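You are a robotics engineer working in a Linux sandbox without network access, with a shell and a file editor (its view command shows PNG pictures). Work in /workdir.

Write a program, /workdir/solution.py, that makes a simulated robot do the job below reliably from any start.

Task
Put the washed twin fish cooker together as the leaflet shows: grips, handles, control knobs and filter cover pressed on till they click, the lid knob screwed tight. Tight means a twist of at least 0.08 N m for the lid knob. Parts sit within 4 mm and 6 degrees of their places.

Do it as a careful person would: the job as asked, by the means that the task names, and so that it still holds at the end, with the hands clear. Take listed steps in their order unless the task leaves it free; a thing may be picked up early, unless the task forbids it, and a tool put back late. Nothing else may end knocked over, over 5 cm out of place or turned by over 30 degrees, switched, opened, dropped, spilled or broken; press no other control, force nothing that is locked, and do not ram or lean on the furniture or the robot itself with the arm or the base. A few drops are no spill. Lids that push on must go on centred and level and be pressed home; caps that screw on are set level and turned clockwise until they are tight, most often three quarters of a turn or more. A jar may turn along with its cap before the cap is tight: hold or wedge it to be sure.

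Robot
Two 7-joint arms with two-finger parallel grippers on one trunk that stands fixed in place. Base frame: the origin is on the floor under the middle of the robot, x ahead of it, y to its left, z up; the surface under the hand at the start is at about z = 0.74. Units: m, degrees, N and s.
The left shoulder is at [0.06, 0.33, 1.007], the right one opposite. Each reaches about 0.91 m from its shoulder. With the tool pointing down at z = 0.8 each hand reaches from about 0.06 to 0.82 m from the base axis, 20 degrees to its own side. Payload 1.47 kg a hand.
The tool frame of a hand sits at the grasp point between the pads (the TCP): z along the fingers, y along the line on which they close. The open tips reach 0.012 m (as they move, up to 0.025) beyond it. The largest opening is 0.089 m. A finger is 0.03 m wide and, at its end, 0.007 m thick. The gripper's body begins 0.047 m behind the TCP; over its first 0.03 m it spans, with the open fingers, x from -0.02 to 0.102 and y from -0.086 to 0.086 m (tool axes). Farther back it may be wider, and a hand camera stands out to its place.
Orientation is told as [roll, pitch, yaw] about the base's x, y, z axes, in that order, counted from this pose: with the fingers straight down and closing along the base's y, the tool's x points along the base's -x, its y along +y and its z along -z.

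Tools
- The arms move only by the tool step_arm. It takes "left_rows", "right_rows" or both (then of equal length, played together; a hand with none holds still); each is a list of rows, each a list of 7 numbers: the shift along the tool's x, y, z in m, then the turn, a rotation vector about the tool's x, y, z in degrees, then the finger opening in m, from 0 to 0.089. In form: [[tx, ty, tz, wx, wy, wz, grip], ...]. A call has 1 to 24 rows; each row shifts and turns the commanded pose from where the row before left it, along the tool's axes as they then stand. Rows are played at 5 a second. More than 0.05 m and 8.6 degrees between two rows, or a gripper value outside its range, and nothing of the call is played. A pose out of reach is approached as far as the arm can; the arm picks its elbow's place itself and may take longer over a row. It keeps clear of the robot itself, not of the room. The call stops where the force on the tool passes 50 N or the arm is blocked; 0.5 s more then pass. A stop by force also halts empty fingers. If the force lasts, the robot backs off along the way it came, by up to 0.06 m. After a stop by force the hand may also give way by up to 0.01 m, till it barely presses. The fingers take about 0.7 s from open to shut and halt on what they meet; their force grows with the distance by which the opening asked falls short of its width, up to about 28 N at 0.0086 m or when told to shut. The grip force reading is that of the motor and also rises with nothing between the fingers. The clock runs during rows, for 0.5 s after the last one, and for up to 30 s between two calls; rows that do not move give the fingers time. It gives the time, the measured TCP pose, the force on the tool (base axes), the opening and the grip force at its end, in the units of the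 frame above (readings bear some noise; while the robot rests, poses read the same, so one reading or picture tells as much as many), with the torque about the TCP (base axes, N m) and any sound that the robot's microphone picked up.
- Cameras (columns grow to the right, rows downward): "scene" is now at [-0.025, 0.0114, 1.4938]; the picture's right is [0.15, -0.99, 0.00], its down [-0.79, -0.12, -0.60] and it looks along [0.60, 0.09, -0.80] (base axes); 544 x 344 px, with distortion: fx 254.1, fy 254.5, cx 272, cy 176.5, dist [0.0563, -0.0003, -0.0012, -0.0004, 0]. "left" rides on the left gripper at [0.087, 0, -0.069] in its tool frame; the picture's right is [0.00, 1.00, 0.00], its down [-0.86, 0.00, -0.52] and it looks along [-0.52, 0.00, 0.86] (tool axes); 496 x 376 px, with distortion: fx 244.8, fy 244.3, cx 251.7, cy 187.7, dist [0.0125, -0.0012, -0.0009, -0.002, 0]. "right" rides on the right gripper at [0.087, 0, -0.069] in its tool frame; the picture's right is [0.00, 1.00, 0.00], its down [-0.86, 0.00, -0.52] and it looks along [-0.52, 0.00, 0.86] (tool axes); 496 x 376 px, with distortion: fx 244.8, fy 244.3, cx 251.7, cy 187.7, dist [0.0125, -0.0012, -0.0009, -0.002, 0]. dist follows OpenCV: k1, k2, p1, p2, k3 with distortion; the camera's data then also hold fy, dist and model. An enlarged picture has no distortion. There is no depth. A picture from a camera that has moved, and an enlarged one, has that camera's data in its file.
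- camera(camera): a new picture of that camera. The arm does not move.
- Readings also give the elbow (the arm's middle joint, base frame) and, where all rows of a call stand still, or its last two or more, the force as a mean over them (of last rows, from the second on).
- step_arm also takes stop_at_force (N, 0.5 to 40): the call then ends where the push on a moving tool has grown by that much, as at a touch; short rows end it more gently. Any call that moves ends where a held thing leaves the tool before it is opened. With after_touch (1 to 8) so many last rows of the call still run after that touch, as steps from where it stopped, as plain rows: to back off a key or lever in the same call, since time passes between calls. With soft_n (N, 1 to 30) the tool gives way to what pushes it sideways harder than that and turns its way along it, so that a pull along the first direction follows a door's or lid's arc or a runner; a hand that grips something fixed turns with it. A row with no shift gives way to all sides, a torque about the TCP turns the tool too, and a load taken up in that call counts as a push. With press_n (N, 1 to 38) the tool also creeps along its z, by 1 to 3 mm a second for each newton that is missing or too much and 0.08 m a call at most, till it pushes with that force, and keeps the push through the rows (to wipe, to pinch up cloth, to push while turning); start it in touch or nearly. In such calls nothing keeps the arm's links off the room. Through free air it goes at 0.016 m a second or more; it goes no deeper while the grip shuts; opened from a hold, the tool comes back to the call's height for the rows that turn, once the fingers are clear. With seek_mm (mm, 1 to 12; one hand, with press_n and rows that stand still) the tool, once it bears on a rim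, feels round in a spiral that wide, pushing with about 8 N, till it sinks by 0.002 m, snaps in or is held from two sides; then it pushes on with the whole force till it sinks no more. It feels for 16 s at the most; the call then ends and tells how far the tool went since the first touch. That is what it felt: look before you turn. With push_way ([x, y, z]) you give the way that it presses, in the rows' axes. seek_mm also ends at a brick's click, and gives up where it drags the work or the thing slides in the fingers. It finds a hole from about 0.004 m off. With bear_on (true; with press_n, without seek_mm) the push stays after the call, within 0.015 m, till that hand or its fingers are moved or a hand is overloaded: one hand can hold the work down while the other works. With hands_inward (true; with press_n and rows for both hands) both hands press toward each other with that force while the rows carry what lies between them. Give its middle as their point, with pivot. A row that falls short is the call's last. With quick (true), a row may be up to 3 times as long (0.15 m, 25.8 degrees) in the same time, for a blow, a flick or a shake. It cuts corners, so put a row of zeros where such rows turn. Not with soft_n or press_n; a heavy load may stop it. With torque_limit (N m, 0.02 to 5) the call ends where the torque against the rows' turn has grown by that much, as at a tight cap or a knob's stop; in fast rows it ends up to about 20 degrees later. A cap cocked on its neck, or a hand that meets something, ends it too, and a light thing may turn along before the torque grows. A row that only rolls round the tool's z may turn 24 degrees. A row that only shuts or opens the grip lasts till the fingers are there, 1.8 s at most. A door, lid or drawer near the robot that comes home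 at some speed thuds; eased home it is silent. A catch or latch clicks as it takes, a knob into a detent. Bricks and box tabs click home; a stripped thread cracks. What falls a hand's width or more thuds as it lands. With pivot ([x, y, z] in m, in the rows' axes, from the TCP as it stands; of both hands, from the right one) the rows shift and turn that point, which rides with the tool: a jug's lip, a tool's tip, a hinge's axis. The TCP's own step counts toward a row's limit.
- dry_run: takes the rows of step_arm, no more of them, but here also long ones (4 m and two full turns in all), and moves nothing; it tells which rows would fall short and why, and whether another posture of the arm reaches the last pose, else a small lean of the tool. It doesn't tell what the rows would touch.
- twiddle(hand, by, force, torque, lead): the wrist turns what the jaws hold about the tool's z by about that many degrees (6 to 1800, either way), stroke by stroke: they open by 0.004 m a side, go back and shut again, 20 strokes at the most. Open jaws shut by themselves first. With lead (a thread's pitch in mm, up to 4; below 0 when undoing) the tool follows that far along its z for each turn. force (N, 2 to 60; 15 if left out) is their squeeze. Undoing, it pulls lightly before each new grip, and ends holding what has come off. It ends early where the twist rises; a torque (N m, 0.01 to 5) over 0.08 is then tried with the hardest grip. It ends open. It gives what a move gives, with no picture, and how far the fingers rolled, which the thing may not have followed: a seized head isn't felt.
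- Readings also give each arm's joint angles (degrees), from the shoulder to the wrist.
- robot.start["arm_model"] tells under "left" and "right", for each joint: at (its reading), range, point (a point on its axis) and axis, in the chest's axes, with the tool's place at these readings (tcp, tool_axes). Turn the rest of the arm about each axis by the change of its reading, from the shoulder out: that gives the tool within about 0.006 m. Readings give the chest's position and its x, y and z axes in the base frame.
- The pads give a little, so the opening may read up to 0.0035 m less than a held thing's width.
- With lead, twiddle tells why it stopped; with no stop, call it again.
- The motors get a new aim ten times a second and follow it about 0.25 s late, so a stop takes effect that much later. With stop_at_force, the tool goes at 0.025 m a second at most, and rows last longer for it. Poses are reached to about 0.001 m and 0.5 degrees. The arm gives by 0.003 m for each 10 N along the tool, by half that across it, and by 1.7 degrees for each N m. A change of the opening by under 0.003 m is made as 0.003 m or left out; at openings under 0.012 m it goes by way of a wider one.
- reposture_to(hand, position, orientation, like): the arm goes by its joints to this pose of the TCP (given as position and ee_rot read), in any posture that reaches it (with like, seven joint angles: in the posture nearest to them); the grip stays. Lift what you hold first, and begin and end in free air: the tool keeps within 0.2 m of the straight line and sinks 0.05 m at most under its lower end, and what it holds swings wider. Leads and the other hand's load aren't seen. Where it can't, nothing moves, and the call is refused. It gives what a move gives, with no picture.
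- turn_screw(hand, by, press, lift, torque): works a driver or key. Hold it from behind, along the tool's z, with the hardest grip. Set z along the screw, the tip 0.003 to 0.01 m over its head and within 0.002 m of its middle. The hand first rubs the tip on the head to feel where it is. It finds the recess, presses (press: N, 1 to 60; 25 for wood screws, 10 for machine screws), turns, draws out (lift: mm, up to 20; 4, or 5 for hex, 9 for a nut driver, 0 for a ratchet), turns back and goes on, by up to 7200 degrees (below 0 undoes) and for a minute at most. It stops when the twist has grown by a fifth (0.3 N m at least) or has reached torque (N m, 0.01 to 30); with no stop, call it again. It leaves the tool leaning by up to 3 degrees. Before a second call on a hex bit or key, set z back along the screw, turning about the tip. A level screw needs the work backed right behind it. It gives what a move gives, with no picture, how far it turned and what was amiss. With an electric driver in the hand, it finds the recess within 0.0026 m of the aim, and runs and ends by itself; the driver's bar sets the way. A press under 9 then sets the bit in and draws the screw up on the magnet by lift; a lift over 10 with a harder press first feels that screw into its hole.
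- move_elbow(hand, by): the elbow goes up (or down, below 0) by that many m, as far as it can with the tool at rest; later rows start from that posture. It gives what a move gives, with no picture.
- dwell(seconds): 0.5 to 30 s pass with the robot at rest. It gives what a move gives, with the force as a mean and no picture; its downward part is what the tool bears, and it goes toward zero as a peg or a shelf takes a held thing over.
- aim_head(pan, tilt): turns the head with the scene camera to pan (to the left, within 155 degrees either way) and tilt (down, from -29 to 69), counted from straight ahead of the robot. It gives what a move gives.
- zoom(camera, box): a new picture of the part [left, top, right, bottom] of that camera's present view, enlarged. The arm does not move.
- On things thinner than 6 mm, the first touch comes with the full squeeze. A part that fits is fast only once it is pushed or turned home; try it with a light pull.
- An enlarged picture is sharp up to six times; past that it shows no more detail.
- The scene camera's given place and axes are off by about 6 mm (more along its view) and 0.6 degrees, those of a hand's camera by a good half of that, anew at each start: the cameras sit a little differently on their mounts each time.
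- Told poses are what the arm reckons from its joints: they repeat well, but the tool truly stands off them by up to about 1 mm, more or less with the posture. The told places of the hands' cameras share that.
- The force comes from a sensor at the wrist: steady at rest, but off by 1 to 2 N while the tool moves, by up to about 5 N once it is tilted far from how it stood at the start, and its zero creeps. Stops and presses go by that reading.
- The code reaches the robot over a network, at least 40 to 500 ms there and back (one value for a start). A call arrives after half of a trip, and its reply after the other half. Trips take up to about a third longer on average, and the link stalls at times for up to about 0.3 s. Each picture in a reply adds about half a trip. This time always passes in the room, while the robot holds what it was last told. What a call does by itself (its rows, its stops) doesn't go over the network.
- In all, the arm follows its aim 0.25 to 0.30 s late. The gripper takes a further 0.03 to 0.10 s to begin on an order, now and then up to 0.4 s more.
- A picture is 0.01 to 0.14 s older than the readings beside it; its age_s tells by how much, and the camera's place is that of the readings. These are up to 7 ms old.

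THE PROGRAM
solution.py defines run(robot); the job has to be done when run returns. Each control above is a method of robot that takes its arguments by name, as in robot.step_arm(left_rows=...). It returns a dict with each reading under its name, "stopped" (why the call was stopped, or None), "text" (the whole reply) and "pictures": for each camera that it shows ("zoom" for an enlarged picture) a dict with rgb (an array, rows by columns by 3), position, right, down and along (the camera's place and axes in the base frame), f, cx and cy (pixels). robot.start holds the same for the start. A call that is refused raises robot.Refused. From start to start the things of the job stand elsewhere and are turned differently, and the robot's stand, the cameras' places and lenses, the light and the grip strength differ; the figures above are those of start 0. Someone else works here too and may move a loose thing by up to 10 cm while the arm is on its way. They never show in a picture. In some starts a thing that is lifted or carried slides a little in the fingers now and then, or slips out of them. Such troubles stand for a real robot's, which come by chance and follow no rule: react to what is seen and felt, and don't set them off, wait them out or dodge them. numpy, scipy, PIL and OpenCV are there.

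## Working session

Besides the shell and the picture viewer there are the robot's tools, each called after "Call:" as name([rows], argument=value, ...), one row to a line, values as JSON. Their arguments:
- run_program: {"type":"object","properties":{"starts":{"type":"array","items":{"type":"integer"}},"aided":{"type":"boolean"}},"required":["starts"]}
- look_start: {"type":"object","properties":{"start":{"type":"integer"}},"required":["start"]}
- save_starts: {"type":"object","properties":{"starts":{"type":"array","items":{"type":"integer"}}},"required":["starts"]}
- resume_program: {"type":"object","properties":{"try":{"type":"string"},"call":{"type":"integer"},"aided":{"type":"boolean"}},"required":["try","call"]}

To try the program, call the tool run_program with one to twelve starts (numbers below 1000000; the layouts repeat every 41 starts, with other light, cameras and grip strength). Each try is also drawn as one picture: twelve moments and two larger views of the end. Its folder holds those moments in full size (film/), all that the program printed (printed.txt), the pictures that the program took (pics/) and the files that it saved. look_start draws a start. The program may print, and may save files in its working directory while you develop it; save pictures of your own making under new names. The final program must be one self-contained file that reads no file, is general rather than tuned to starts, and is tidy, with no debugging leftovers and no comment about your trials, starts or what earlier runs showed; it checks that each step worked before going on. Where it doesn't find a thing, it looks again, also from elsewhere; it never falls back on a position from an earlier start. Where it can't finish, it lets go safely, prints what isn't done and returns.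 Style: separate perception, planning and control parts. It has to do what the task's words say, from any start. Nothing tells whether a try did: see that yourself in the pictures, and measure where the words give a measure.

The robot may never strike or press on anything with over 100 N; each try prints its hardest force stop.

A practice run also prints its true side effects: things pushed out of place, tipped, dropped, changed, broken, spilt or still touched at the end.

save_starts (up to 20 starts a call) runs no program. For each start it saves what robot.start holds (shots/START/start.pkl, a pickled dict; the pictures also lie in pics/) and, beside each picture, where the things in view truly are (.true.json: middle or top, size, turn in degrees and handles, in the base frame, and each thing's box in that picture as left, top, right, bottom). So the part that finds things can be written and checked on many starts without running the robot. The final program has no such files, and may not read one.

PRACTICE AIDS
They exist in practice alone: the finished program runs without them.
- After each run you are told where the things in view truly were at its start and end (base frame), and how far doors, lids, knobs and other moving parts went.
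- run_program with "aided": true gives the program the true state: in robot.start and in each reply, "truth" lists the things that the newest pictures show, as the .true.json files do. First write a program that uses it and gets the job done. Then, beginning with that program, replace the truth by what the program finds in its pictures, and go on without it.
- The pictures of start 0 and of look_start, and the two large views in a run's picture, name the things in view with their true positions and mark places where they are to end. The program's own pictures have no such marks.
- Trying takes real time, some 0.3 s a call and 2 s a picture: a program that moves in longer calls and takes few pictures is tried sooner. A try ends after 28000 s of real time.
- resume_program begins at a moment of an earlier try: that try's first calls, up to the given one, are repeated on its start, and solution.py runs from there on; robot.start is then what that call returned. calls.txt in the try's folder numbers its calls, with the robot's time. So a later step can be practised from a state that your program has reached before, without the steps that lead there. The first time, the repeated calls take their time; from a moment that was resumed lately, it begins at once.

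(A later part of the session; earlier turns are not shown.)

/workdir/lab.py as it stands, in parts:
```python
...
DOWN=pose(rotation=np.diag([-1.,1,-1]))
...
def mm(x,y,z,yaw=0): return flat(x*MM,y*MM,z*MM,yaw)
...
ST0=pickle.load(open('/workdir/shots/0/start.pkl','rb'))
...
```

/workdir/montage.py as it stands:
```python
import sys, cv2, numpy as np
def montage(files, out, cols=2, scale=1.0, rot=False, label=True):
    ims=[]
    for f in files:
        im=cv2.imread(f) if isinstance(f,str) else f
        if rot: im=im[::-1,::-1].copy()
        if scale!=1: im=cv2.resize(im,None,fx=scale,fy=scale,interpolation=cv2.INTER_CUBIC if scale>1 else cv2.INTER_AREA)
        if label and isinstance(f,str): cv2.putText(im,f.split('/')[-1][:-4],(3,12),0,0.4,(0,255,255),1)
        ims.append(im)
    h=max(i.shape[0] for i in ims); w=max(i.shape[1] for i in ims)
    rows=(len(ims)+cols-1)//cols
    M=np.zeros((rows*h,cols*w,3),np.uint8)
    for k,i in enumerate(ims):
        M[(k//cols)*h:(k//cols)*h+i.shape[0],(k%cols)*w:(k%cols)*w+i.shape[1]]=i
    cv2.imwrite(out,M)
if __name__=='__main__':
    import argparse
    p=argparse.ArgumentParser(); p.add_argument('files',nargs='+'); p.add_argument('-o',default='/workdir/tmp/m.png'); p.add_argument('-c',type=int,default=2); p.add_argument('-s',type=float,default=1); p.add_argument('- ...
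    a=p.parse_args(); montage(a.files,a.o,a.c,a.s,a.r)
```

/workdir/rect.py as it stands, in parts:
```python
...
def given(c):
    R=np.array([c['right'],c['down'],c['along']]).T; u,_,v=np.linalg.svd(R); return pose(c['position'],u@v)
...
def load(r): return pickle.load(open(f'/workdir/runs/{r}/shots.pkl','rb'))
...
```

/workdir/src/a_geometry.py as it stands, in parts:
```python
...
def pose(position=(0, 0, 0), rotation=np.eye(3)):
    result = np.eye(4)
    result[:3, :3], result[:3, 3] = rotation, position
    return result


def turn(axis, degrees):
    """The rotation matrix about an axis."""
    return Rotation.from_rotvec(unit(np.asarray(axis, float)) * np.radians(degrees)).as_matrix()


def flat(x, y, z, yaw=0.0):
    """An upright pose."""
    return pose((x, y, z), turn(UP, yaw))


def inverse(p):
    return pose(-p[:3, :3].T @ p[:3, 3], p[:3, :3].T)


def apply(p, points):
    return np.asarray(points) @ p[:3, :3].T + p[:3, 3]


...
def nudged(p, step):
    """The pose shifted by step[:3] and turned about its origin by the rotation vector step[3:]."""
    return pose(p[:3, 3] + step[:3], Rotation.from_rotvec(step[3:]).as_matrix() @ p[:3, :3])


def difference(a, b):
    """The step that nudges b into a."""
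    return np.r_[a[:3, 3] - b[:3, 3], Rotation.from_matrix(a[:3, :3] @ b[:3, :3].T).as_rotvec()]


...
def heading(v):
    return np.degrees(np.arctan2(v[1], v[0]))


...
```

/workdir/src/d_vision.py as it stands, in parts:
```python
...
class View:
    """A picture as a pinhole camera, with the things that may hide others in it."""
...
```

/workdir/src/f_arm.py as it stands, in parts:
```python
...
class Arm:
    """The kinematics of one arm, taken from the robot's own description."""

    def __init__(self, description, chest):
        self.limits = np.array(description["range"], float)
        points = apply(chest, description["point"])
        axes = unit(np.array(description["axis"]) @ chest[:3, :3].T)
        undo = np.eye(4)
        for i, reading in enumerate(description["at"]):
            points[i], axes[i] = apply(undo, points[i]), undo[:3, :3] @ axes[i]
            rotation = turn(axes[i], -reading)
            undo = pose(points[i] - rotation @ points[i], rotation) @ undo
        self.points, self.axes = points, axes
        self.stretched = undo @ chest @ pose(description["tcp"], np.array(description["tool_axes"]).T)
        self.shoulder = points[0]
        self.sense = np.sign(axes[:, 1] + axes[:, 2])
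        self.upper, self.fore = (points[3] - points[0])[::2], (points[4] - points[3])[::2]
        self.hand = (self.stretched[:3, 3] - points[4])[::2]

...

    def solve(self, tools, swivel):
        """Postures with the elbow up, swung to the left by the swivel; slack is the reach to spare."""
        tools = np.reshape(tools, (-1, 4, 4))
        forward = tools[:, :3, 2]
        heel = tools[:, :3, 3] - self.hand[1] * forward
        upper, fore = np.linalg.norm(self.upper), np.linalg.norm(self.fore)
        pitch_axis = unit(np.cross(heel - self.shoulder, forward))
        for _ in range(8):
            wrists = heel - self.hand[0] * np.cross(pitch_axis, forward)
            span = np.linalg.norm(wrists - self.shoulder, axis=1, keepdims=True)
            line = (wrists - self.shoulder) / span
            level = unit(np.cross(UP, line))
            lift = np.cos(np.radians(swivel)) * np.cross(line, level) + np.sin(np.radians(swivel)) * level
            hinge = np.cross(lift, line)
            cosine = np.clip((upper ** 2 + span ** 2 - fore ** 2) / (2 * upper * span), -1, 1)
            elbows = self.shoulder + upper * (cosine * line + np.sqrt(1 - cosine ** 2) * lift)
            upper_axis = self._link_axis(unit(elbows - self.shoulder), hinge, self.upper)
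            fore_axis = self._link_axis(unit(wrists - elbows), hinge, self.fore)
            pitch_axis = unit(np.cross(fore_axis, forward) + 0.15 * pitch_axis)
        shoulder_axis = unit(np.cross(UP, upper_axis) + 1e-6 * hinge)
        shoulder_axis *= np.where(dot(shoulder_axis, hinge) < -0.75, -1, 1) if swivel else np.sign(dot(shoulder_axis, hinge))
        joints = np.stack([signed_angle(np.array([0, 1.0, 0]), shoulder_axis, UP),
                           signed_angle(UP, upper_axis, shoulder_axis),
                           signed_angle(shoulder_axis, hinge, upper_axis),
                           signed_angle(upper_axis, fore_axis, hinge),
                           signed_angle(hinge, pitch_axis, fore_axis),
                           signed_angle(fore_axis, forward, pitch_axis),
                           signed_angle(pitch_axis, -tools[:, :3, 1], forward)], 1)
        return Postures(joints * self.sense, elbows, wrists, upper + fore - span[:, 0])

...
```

View /workdir/tmp/m.png

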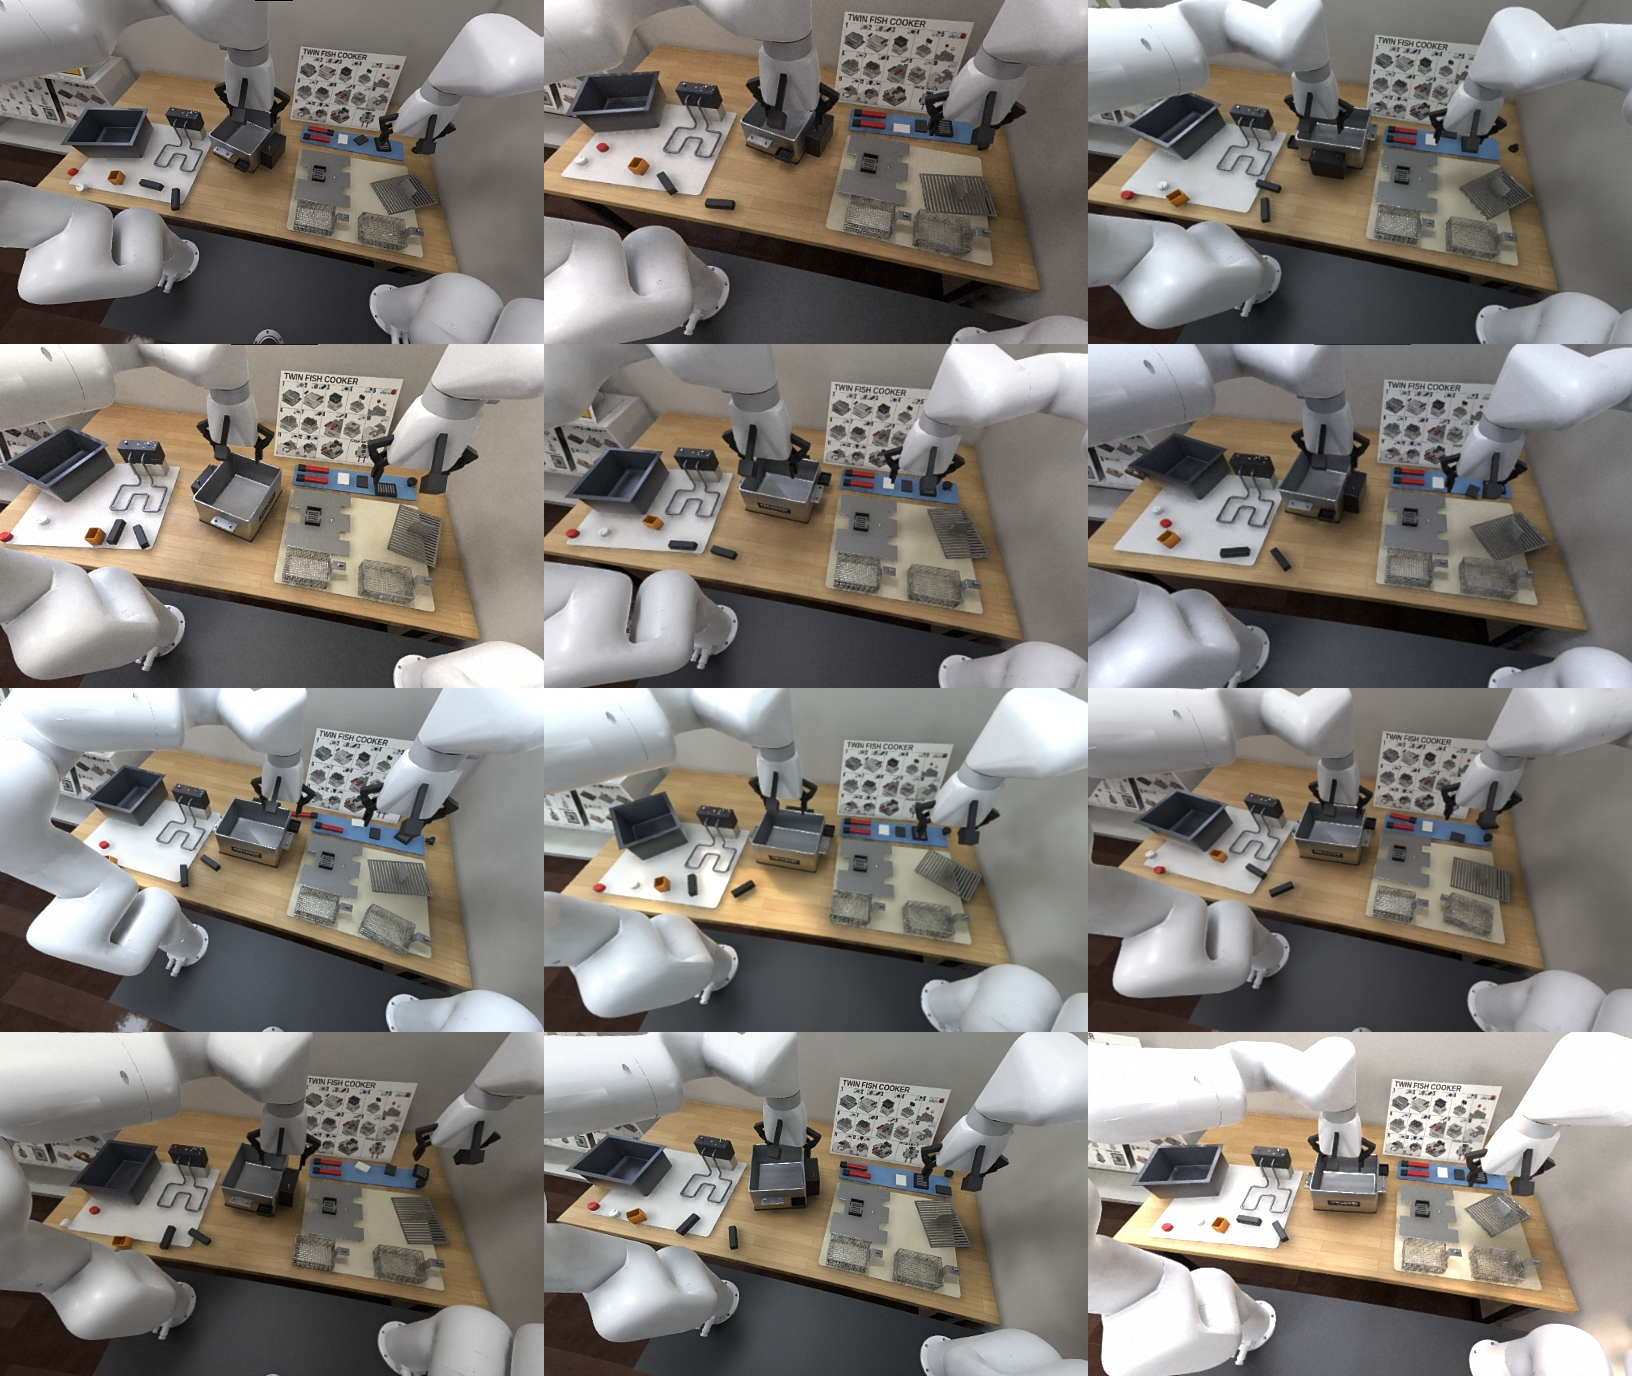

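```bash
cd /workdir && df -h . | tail -1; du -sh runs; ls runs/018_start0/pics | head; cat runs/018_start0/pics/$(ls runs/018_start0/pics | grep json | tail -1) | head -c 900; echo; python3 - <<'E'
import sys; sys.path.insert(0,'/workdir')
from lab import *
st=ST0
chest=pose(st['chest position'],np.array(st['chest axes']).T)
A=Arm(st['arm_model']['left'],chest)
print(A.hand,A.upper,A.fore)
def reach(z,pitch):
    rs=np.arange(0.5,0.95,0.002)
    T=np.array([pose((0.06+r,0.33,z),turn((0,1,0),-pitch)@turn(UP,180)@DOWN[:3,:3]) for r in rs])
    p=A.solve(T,0); return rs[p.slack>0.003].max()
for z in (0.77,0.85,0.9,0.95,1.0,1.05):
    print(z,[round(reach(z,p),3) for p in (0,5,10,15,20,30,40)])
import json,glob
for n in range(20):
    for f in glob.glob(f'shots/{n}/pics/*.true.json'):
        t=[t for t in json.load(open(f))['things'] if 'housing' in t['name']]
        if t: t=t[0]; break
    H=flat(*t['centre'][:2],0.74,t['yaw'])@mm(-6.5,-27,0)
    r=lambda x,y: round(float(np.linalg.norm((apply(H,np.array([x,y,0])*MM)-A.shoulder)[:2])),3)
    print(n,t['centre'][:2],t['yaw'],'heater',r(0,132),'knob',max(r(38,132),r(-38,132)),'cup',r(141,70),'grip',max(r(140,-20),r(-140,-20)),'handle',max(r(53,-97),r(-53,-97)))
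E
```

```text
/dev/vda        252G  1.9G   80G   3% /
360M	runs
394_left.json
394_left.png
396_left.json
396_left.png
397_zoom.json
397_zoom.png
399_left.json
399_left.png
405_left.json
405_left.png
{"position": [0.7084, 0.2782, 1.0403], "right": [0.1412, -0.99, -0.0006], "down": [-0.8495, -0.1215, 0.5134], "along": [-0.5083, -0.072, -0.8582], "f": 507.6, "cx": 250.7, "cy": 182.6, "age_s": 0.05}
[-0.07610039  0.24682068] [0.05248499 0.2929712 ] [-0.07753093  0.34249121]
0.77 [np.float64(0.72), np.float64(0.742), np.float64(0.762), np.float64(0.782), np.float64(0.8), np.float64(0.832), np.float64(0.854)]
0.85 [np.float64(0.714), np.float64(0.736), np.float64(0.758), np.float64(0.78), np.float64(0.798), np.float64(0.834), np.float64(0.862)]
0.9 [np.float64(0.706), np.float64(0.728), np.float64(0.75), np.float64(0.772), np.float64(0.794), np.float64(0.83), np.float64(0.86)]
0.95 [np.float64(0.692), np.float64(0.716), np.float64(0.74), np.float64(0.762), np.float64(0.784), np.float64(0.824), np.float64(0.856)]
1.0 [np.float64(0.674), np.float64(0.7), np.float64(0.724), np.float64(0.746), np.float64(0.77), np.float64(0.812), np.float64(0.848)]
1.05 [np.float64(0.652), np.float64(0.678), np.float64(0.702), np.float64(0.726), np.float64(0.75), np.float64(0.796), np.float64(0.836)]
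0 [0.631, 0.26] -82.0 heater 0.676 knob 0.685 cup 0.662 grip 0.582 handle 0.474
1 [0.561, 0.213] 161.0 heater 0.521 knob 0.559 cup 0.377 grip 0.666 handle 0.598
2 [0.62, 0.245] 168.0 heater 0.576 knob 0.614 cup 0.431 grip 0.716 handle 0.644
3 [0.56, 0.237] 91.0 heater 0.408 knob 0.42 cup 0.456 grip 0.599 handle 0.643
4 [0.513, 0.244] -15.0 heater 0.474 knob 0.511 cup 0.599 grip 0.593 handle 0.514
5 [0.582, 0.253] -94.0 heater 0.632 knob 0.635 cup 0.595 grip 0.51 handle 0.411
6 [0.608, 0.229] 174.0 heater 0.581 knob 0.618 cup 0.43 grip 0.702 handle 0.62
7 [0.538, 0.257] -90.0 heater 0.587 knob 0.592 cup 0.561 grip 0.478 handle 0.374
8 [0.563, 0.191] -93.0 heater 0.624 knob 0.631 cup 0.605 grip 0.524 handle 0.417
9 [0.557, 0.243] -88.0 heater 0.607 knob 0.614 cup 0.587 grip 0.506 handle 0.399
10 [0.533, 0.143] 175.0 heater 0.554 knob 0.588 cup 0.4 grip 0.642 handle 0.547
11 [0.541, 0.259] -162.0 heater 0.546 knob 0.578 cup 0.397 grip 0.606 handle 0.503
12 [0.606, 0.153] -85.0 heater 0.67 knob 0.683 cup 0.675 grip 0.6 handle 0.487
13 [0.544, 0.203] -92.0 heater 0.602 knob 0.61 cup 0.585 grip 0.504 handle 0.396
14 [0.594, 0.26] -88.0 heater 0.641 knob 0.647 cup 0.616 grip 0.533 handle 0.429
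15 [0.573, 0.275] -91.0 heater 0.62 knob 0.624 cup 0.585 grip 0.5 handle 0.401
16 [0.644, 0.246] -87.0 heater 0.692 knob 0.699 cup 0.67 grip 0.587 handle 0.482
17 [0.609, 0.17] -92.0 heater 0.673 knob 0.681 cup 0.658 grip 0.577 handle 0.469
18 [0.561, 0.254] -170.0 heater 0.555 knob 0.589 cup 0.402 grip 0.637 handle 0.541
19 [0.53, 0.256] -96.0 heater 0.58 knob 0.583 cup 0.542 grip 0.456 handle 0.358
```

```bash
cd /workdir && cat > src/h_control.py <<'E'


# ======================================================================================
# Control
# ======================================================================================


@dataclass(frozen=True)
class Pace:
    """The longest shift and turn of one row."""
    shift: float
    turn: float


BRISK, STEADY, GENTLE, CREEP = Pace(0.04, 8.0), Pace(0.025, 6.0), Pace(0.012, 3.0), Pace(0.003, 1.5)


class Link:
    """The robot and its newest readings."""

    def __init__(self, robot):
        self.robot, self.readings = robot, robot.start

    def call(self, tool, **arguments):
        self.readings = getattr(self.robot, tool)(**arguments)
        return self.readings


class Hand:
    """One arm with its gripper and camera."""

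    def __init__(self, link, arm):
        self.link, self.arm, self.side = link, arm, arm.side
        self.opening = WIDEST
        self.camera = Camera(link.readings["pictures"][self.side], self.tool)

    def read(self, name):
        return np.array(self.link.readings[f"{self.side}_{name}"])

    @property
    def tool(self):
        return pose(self.read("position"), Rotation.from_euler("xyz", self.read("ee_rot"), degrees=True).as_matrix()) @ DOWN

    @property
    def width(self):
        return float(self.read("gripper_width"))

    def play(self, steps, **options):
        """Plays steps that are given along the tool's axes."""
        rows = [[*map(float, step), float(self.opening)] for step in steps]
        return self.link.call("step_arm", **{f"{self.side}_rows": rows}, **options)

    def follow(self, path, pace, stop_at_force=None):
        """Moves through the poses, easing in and out. False if something stopped the hand."""
        options = {"stop_at_force": stop_at_force} if stop_at_force else {}
        path = [self.tool, *path]
        steps = np.array([difference(b, a) for a, b in itertools.pairwise(path)])
        lengths = np.maximum(np.linalg.norm(steps[:, :3], axis=1) / pace.shift,
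                             np.degrees(np.linalg.norm(steps[:, 3:], axis=1)) / pace.turn)
        marks = np.r_[0, np.cumsum(lengths + 1e-9)]
        for begin, end in itertools.pairwise(np.linspace(0, marks[-1], int(marks[-1] / 20) + 2)):
            count = int(np.ceil(end - begin))
            shares = np.r_[0.3, 0.7, np.ones(count - 2), 0.7, 0.3] if count > 2 else np.ones(count)
            places = np.interp(begin + (end - begin) * np.cumsum(shares) / shares.sum(), marks, np.arange(len(marks)))
            legs = np.minimum(places.astype(int), len(steps) - 1)
            poses = [self.tool] + [nudged(path[leg], steps[leg] * (place - leg)) for leg, place in zip(legs, places)]
            moves = [difference(inverse(a) @ b, np.eye(4)) for a, b in itertools.pairwise(poses)]
            reply = self.play([np.r_[m[:3], np.degrees(m[3:])] for m in moves] + [np.zeros(6)], **options)
            if reply["stopped"]:
                return False
        return True

    def settle(self, goal, pace=GENTLE, within=0.4 * MM, stop_at_force=None):
        """Moves to the pose and corrects what the readings show to be left."""
        for _ in range(4):
            distance, angle = gap(self.tool, goal)
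            if distance < within and angle < 0.4:
                break
            if not self.follow([goal], pace, stop_at_force):
                return False
        return True

    def swing(self, goal):
        """Goes by the joints, which also puts the elbow where the plans expect it."""
        angles = Rotation.from_matrix((goal @ DOWN)[:3, :3]).as_euler("xyz", degrees=True)
        self.link.call("reposture_to", hand=self.side, position=goal[:3, 3].tolist(), orientation=angles.tolist(),
                       like=self.arm.solve(goal).joints[0].tolist())

    def grip(self, opening):
        self.opening = opening
        self.play([np.zeros(6)])

    def look(self, points=None):
        """A new view, enlarged to the points if any are given."""
        box = None if points is None else self.camera.box_around(points, self.tool)
        if box is None:
            picture = self.link.robot.camera(camera=self.side)["pictures"][self.side]
        else:
            picture = self.link.robot.zoom(camera=self.side, box=box)["pictures"]["zoom"]
        return View(picture, self.camera, self.tool, self.width)
E
python3 - <<'E'
import re
p='/workdir/src/f_arm.py'; s=open(p).read()
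s=s.replace('''    """The kinematics of one arm, taken from the robot's own description."""

    def __init__(self, description, chest):
''','''    """The kinematics of one arm, taken from the robot's own description.

    Its elbow is kept up and swung to the left by the swivel.
    """

    def __init__(self, start, side, swivel):
        self.side, self.swivel = side, swivel
        description = start["arm_model"][side]
        chest = pose(start["chest position"], np.array(start["chest axes"]).T)
''')
s=s.replace('''    def solve(self, tools, swivel):
        """Postures with the elbow up, swung to the left by the swivel; slack is the reach to spare."""
        tools = np.reshape(tools, (-1, 4, 4))
''','''    def solve(self, tools):
        """The postures for tool poses; slack is the reach to spare."""
        tools, swivel = np.reshape(tools, (-1, 4, 4)), self.swivel
''')
open(p,'w').write(s)
E
cp src/f_arm.py tmp/f_arm_new.py
cat > dev.py <<'E'
"""dev helpers: load the pieces, record a run"""
import sys, glob, pickle, time, os
sys.path.insert(0,'/workdir')
def source(upto='z'):
    return ''.join(open(f).read() for f in sorted(glob.glob('/workdir/src/*.py')) if os.path.basename(f)[0]<=upto)
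class Recorder:
    """wraps the robot; logs calls and replies; pictures as png bytes"""
    def __init__(s,robot):
        import cv2,numpy as np
        s._r=robot; s.Refused=robot.Refused; s.start=robot.start; s._f=open('calls.pkl','wb'); s._n=0; s._put('start',{},robot.start)
    def _put(s,name,kw,r):
        import cv2,numpy as np
        r=dict(r)
        if r.get('pictures'):
            r['pictures']={k:{**{a:b for a,b in p.items() if a!='rgb'},'png':cv2.imencode('.png',np.asarray(p['rgb']),[cv2.IMWRITE_PNG_COMPRESSION,1])[1]} for k,p in r['pictures'].items()}
        pickle.dump((name,kw,r),s._f); s._f.flush(); s._n+=1
    def __getattr__(s,name):
        def call(**kw):
            try: r=getattr(s._r,name)(**kw)
            except s._r.Refused as e:
                s._put(name,kw,{'refused':str(e)}); raise
            s._put(name,kw,r); return r
        return call
def calls(run,decode=True):
    import cv2
    d=glob.glob(f'/workdir/runs/{run}*')[0]; out=[]
    with open(d+'/calls.pkl','rb') as f:
        while True:
            try: c=pickle.load(f)
            except EOFError: break
            if decode:
                for p in (c[2].get('pictures') or {}).values(): p['rgb']=cv2.imdecode(p.pop('png'),1)
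            out.append(c)
    return out
E
cat > solution.py <<'E'
import sys; sys.path.insert(0,'/workdir')
import dev
for f in ('a_geometry','f_arm'): exec(open(f'/workdir/src/{f}.py').read())
DOWN=pose(rotation=np.diag([-1.,1,-1])); WIDEST=0.089
class Camera:
    def __init__(s,p,t): s.mount=inverse(t)@pose(p['position'],np.array([p['right'],p['down'],p['along']]).T)
exec(open('/workdir/src/h_control.py').read())
def station(hand,eye,roll=0,lean=28):
    az=heading(np.array(eye)-hand.arm.shoulder)
    R=turn(UP,az+roll)@turn((0,1,0),-lean)@turn(UP,180)@DOWN[:3,:3]
    return pose(np.array(eye)-R@hand.camera.mount[:3,3],R)
def run(robot):
    robot=dev.Recorder(robot); link=Link(robot)
    L,R=Hand(link,Arm(robot.start,'left',0)),Hand(link,Arm(robot.start,'right',20))
    def shots(h,tiles=True):
        robot.camera(camera=h.side)
        if tiles: robot.zoom(camera=h.side,box=[124,84,372,272])
        print(h.side,h.tool[:3,3].round(3),h.read('joint angles'),h.read('elbow'),link.readings['clock'],link.readings['stopped'])
    L.swing(station(L,(0.42,0.80,1.19))); L.play([np.zeros(6)]); shots(L)
    for i,e in enumerate([(0.42,-0.25,1.19),(0.68,-0.30,1.19),(0.66,-0.02,1.19),(0.40,0.0,1.19)]):
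        T=station(R,e)
        if i==0: R.swing(T); R.play([np.zeros(6)])
        else: R.follow([T],BRISK)
        shots(R)
    R.swing(station(R,(0.36,-0.30,1.22)))
    robot.camera(camera='scene'); robot.zoom(camera='scene',box=[240,20,500,184])
    for e in [(0.58,0.68,1.19),(0.38,0.50,1.19),(0.60,0.24,1.19)]:
        L.follow([station(L,e)],BRISK); shots(L)
E
```

```text
(no output)
```

Call:
run_program(starts=[7,12], aided=true)

```text
start 7: the program ran to its end; ended at 37 s after 30 calls; force stops 0; side effects: none; picture: runs/019_start7/film.png
truly, at the start (base frame, m): fish cooker housing middle [0.538, 0.257, 0.802], turned -90.0 degrees; enamel oil pot middle [0.544, 0.831, 0.798], turned -1.0 degrees; heater unit middle [0.492, 0.563, 0.817], turned -91.0 degrees; element guard middle [0.504, -0.295, 0.778], turned -78.0 degrees; small fry basket middle [0.289, -0.048, 0.795], turned 0.0 degrees; small fry basket middle [0.276, -0.266, 0.795], turned -14.0 degrees; drip cup middle [0.238, 0.74, 0.766], turned 109.0 degrees; fish cooker lid middle [0.486, -0.055, 0.763], turned 0.0 degrees; grease filter middle [0.729, -0.13, 0.752], turned 97.0 degrees; charcoal filter middle [0.69, -0.2, 0.752], turned 0.0 degrees; red heat knob middle [0.307, 0.821, 0.756], turned 95.0 degrees; basket handle middle [0.663, -0.013, 0.757], turned 0.0 degrees; side grip middle [0.272, 0.458, 0.759], turned 121.0 degrees; basket handle middle [0.71, 0.107, 0.754], turned -173.0 degrees; side grip middle [0.355, 0.394, 0.752], turned -19.0 degrees; filter cover middle [0.711, -0.316, 0.754], turned 151.0 degrees
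truly, at the end (base frame, m): fish cooker housing middle [0.538, 0.257, 0.802], turned -90.0 degrees; enamel oil pot middle [0.544, 0.831, 0.798], turned -1.0 degrees; heater unit middle [0.492, 0.563, 0.817], turned -91.0 degrees; element guard middle [0.504, -0.295, 0.778], turned -78.0 degrees; small fry basket middle [0.289, -0.048, 0.795], turned 0.0 degrees; small fry basket middle [0.276, -0.266, 0.795], turned -14.0 degrees; drip cup middle [0.238, 0.74, 0.766], turned 109.0 degrees; fish cooker lid middle [0.486, -0.055, 0.763], turned 0.0 degrees; grease filter middle [0.729, -0.13, 0.752], turned 97.0 degrees; charcoal filter middle [0.69, -0.2, 0.752], turned 0.0 degrees; red heat knob middle [0.307, 0.821, 0.756], turned 95.0 degrees; basket handle middle [0.663, -0.013, 0.757], turned 0.0 degrees; side grip middle [0.272, 0.458, 0.759], turned 121.0 degrees; basket handle middle [0.71, 0.107, 0.754], turned -173.0 degrees; side grip middle [0.355, 0.394, 0.752], turned -19.0 degrees; filter cover middle [0.711, -0.316, 0.754], turned 151.0 degrees
left [0.394 0.766 1.088] [-4.970e+01 -7.000e+00 -2.800e+00  1.152e+02 -4.000e-01  4.390e+01
  1.000e-01] [0.0691 0.3439 1.304 ] 4.6 None
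right [ 0.37  -0.127  1.114] [  44.3  -21.9   -9.5  114.6   -2.    85.3 -131.7] [ 0.0222 -0.3789  1.2982] 8.6 None
right [ 0.635 -0.301  1.089] [ 13.   -1.9 -10.1 109.6  -0.4  44.2   0.8] [ 0.103  -0.33    1.3019] 16.6 None
right [ 0.619 -0.04   1.088] [24.6  9.   3.1 96.5 -0.9 46.8  0.5] [ 0.1469 -0.2868  1.288 ] 20.0 None
right [ 0.368 -0.031  1.089] [ 35.1 -31.    7.4 135.8   6.4  47.   -5. ] [-0.031  -0.3861  1.285 ] 23.5 None
left [0.544 0.655 1.089] [-39.4  -0.5   5.6 108.1  -0.2  44.3   0.3] [0.102  0.3579 1.3001] 29.2 None
left [0.341 0.48  1.087] [-34.9 -55.6   4.5 149.5   6.2  58.1  -5.6] [-0.112   0.205   1.2161] 32.6 None
left [0.557 0.247 1.09 ] [-18.5 -17.6  25.  123.5  11.9  44.8  -8.7] [0.0261 0.2949 1.3011] 36.3 None

start 12: the program ran to its end; ended at 27 s after 29 calls; force stops 0; side effects: none; picture: runs/019_start12/film.png
truly, at the start (base frame, m): fish cooker housing middle [0.606, 0.153, 0.802], turned -85.0 degrees; enamel oil pot middle [0.534, 0.769, 0.798], turned 103.0 degrees; heater unit middle [0.537, 0.457, 0.817], turned -88.0 degrees; element guard middle [0.565, -0.423, 0.778], turned 127.0 degrees; small fry basket middle [0.327, -0.162, 0.795], turned 1.0 degrees; small fry basket middle [0.332, -0.382, 0.795], turned 1.0 degrees; drip cup middle [0.342, 0.561, 0.768], turned 86.0 degrees; fish cooker lid middle [0.525, -0.165, 0.763], turned 1.0 degrees; grease filter middle [0.74, -0.23, 0.752], turned 0.0 degrees; charcoal filter middle [0.74, -0.3, 0.752], turned 0.0 degrees; red heat knob middle [0.313, 0.742, 0.756], turned 10.0 degrees; white timer knob middle [0.35, 0.649, 0.756], turned -74.0 degrees; basket handle middle [0.713, -0.113, 0.757], turned 0.0 degrees; side grip middle [0.38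, 0.48, 0.76], turned 178.0 degrees; basket handle middle [0.767, -0.113, 0.757], turned 0.0 degrees; side grip middle [0.353, 0.354, 0.76], turned 134.0 degrees
truly, at the end (base frame, m): fish cooker housing middle [0.606, 0.153, 0.802], turned -85.0 degrees; enamel oil pot middle [0.534, 0.769, 0.798], turned 103.0 degrees; heater unit middle [0.537, 0.457, 0.817], turned -88.0 degrees; element guard middle [0.565, -0.423, 0.778], turned 127.0 degrees; small fry basket middle [0.327, -0.162, 0.795], turned 1.0 degrees; small fry basket middle [0.332, -0.382, 0.795], turned 1.0 degrees; drip cup middle [0.342, 0.561, 0.768], turned 86.0 degrees; fish cooker lid middle [0.525, -0.165, 0.763], turned 1.0 degrees; grease filter middle [0.74, -0.23, 0.752], turned 0.0 degrees; charcoal filter middle [0.74, -0.3, 0.752], turned 0.0 degrees; red heat knob middle [0.313, 0.742, 0.756], turned 10.0 degrees; white timer knob middle [0.35, 0.649, 0.756], turned -74.0 degrees; basket handle middle [0.713, -0.113, 0.757], turned 0.0 degrees; side grip middle [0.38, 0.48, 0.76], turned 178.0 degrees; basket handle middle [0.767, -0.113, 0.757], turned 0.0 degrees; side grip middle [0.353, 0.354, 0.76], turned 134.0 degrees
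left [0.394 0.765 1.087] [-48.3  -7.1  -4.  115.6  -0.8  43.5   0.5] [0.0681 0.344  1.304 ] 4.5 None
right [ 0.377 -0.26   1.09 ] [ -3.9 -54.8  10.7 147.9  14.8  59.2 -12.9] [-0.1489 -0.3058  1.2181] 8.7 None
right [ 0.637 -0.303  1.088] [-14.2  -1.6  16.6 109.3   0.9  44.3  -0.7] [ 0.1041 -0.3259  1.3011] 11.5 None
right [ 0.622 -0.039  1.09 ] [ 1.7 10.3 28.2 96.  -7.8 47.   5. ] [ 0.1571 -0.3019  1.2871] 14.2 None
right [ 0.369 -0.031  1.09 ] [ 11.5 -34.5  26.  134.7  23.4  50.4 -17.8] [-0.0691 -0.3328  1.275 ] 17.0 None
left [0.545 0.655 1.087] [-38.1  -0.4   4.3 108.2  -0.3  44.2   0.3] [0.1019 0.3582 1.3   ] 21.0 None
left [0.342 0.479 1.088] [-36.  -55.8   5.4 149.3   7.5  58.4  -5.9] [-0.1091  0.201   1.2151] 23.7 None
left [0.556 0.246 1.088] [-18.4 -17.5  25.  123.5  11.9  45.1  -8.6] [0.0269 0.2959 1.301 ] 26.7 None
```

```bash
cd /workdir && python3 - <<'E'
import dev
for r in ('019_start7','019_start12'):
    C=dev.calls(r)
    for n,kw,rep in C:
        if n=='reposture_to': print(r,{k:v for k,v in kw.items()},'\n   ',[l for l in rep['text'].split('\n') if not l.startswith(('left_','chest','head'))][:14])
C=dev.calls('019_start12')
from montage import montage
ims=[p['rgb'][...,::-1] for n,kw,rep in C[1:] for p in (rep.get('pictures') or {}).values()]
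print(len(ims),[n for n,kw,rep in C if rep.get('pictures')])
montage(ims,'tmp/m.png',4,0.9)
E
```

```text
019_start7 {'hand': 'left', 'position': [0.39366988449179274, 0.765402916061204, 1.0879429728031607], 'orientation': [0.0, 28.000000000000014, -127.46981126365007], 'like': [-52.51198627728149, -7.043936459754444, 1.2431178604176491e-14, 115.36782798732672, -0.012374418025028278, 43.67611033839137, 0.02502167915489883]} 
    ['clock: 3.7', 'right_position: [0.3727, -0.12, 1.1159]', 'right_ee_rot: [0.0, 0.1, 0.0]', 'right_wrist_force: [0.0, -0.1, 0.0]', 'right_moment: [0.01, 0.0, 0.0]', 'right_gripper_width: 0.0888', 'right_finger_force: 0.0', 'right_joint angles: [54.1, -19.7, -16.1, 111.4, -5.4, 87.7, -140.9]', 'right_elbow: [0.0422, -0.3799, 1.3001]']
019_start7 {'hand': 'right', 'position': [0.37646616977520386, -0.2585453199681099, 1.0891212949498197], 'orientation': [0.0, 28.000000000000014, -167.47375400238238], 'like': [-4.566407769976029, -55.34155641216043, 11.453507241394124, 148.21513219439095, 15.445392796200712, 59.21558425365851, -12.903457569222569]} 
    ['clock: 7.7', 'right_position: [0.3703, -0.1271, 1.1133]', 'right_ee_rot: [2.3, -0.1, -12.7]', 'right_wrist_force: [-0.2, 0.2, 0.1]', 'right_moment: [-0.03, -0.03, 0.0]', 'right_gripper_width: 0.0888', 'right_finger_force: 0.0', 'right_joint angles: [44.3, -21.9, -9.4, 114.6, -2.0, 85.3, -131.7]', 'right_elbow: [0.0222, -0.3789, 1.2982]', 'the right forearm leant on something, up to 39 N', 'hardest press of base, trunk or arm so far: 36 N', 'stops so far: 1', 'stopped (right hand): the arm was blocked (forearm on something outside); the commanded pose is now the measured one']
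019_start7 {'hand': 'right', 'position': [0.31575947237015034, -0.3033155063612157, 1.1191212949498197], 'orientation': [0.0, 27.99999999999999, -174.29334048470696], 'like': [-5.07275031702269, -67.89375222406728, 5.308627490747363, 147.66818804933874, 8.945215849572287, 72.36552976368098, -8.387698984518638]} 
    ['clock: 26.1', 'right_position: [0.3719, -0.0486, 1.0919]', 'right_ee_rot: [0.0, 28.0, -138.1]', 'right_wrist_force: [0.0, 0.4, 0.1]', 'right_moment: [-0.05, 0.01, -0.02]', 'right_gripper_width: 0.0888', 'right_finger_force: 0.1', 'right_joint angles: [29.0, -33.3, 10.5, 136.6, 9.4, 48.5, -7.1]', 'right_elbow: [-0.048, -0.379, 1.2799]', 'the right forearm leant on something, up to 33 N', 'hardest press of base, trunk or arm so far: 36 N', 'stops so far: 2', 'stopped (right hand): the arm was blocked; the commanded pose is now the measured one']
019_start12 {'hand': 'left', 'position': [0.3939291442815624, 0.764819001703302, 1.0876670735249103], 'orientation': [0.0, 28.000000000000014, -127.45624598022074], 'like': [-52.45840017009379, -7.082886966495242, -1.9133790470187885e-14, 115.42803945497954, -0.05804786926140762, 43.65488855124442, 0.11736126043308158]} 
    ['clock: 3.7', 'right_position: [0.3968, -0.2389, 1.0744]', 'right_ee_rot: [-0.1, 0.1, 0.0]', 'right_wrist_force: [0.1, 0.1, 0.1]', 'right_moment: [-0.01, 0.02, 0.0]', 'right_gripper_width: 0.0888', 'right_finger_force: 0.1', 'right_joint angles: [76.4, -39.0, -43.0, 122.0, -25.5, 88.9, -138.9]', 'right_elbow: [0.0578, -0.4889, 1.259]']
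019_start12 {'hand': 'right', 'position': [0.37740217931402864, -0.2594982380485901, 1.089495576481539], 'orientation': [0.0, 28.000000000000014, -167.45521201051307], 'like': [-4.901284814702342, -55.18371581154765, 11.498277206072222, 148.02711176535615, 15.620692394011623, 59.271758434675945, -13.244802115464974]} 
    ['clock: 7.9', 'right_position: [0.3774, -0.26, 1.0897]', 'right_ee_rot: [-0.1, 27.9, -167.4]', 'right_wrist_force: [0.4, -0.4, -0.8]', 'right_moment: [0.07, 0.0, 0.04]', 'right_gripper_width: 0.0888', 'right_finger_force: 0.0', 'right_joint angles: [-4.0, -54.8, 10.7, 147.9, 14.8, 59.2, -12.8]', 'right_elbow: [-0.1489, -0.3058, 1.2181]']
019_start12 {'hand': 'right', 'position': [0.31657587984185964, -0.3043745447435408, 1.119495576481539], 'orientation': [0.0, 28.000000000000014, -174.272532662714], 'like': [-5.599057603970536, -67.72101149662451, 5.3477266692003305, 147.5031620420489, 9.221413329559557, 72.39089241064669, -8.902887931584983]} 
    ['clock: 18.6', 'right_position: [0.3167, -0.3048, 1.12]', 'right_ee_rot: [-0.2, 28.0, -174.3]', 'right_wrist_force: [0.8, -0.7, -0.3]', 'right_moment: [0.12, 0.08, 0.06]', 'right_gripper_width: 0.0888', 'right_finger_force: 0.2', 'right_joint angles: [-5.2, -67.6, 4.6, 147.5, 8.7, 72.3, -8.7]', 'right_elbow: [-0.19, -0.3028, 1.1671]']
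18 ['start', 'camera', 'zoom', 'camera', 'zoom', 'camera', 'zoom', 'camera', 'zoom', 'camera', 'zoom', 'camera', 'zoom', 'camera', 'zoom', 'camera', 'zoom', 'camera', 'zoom']
```

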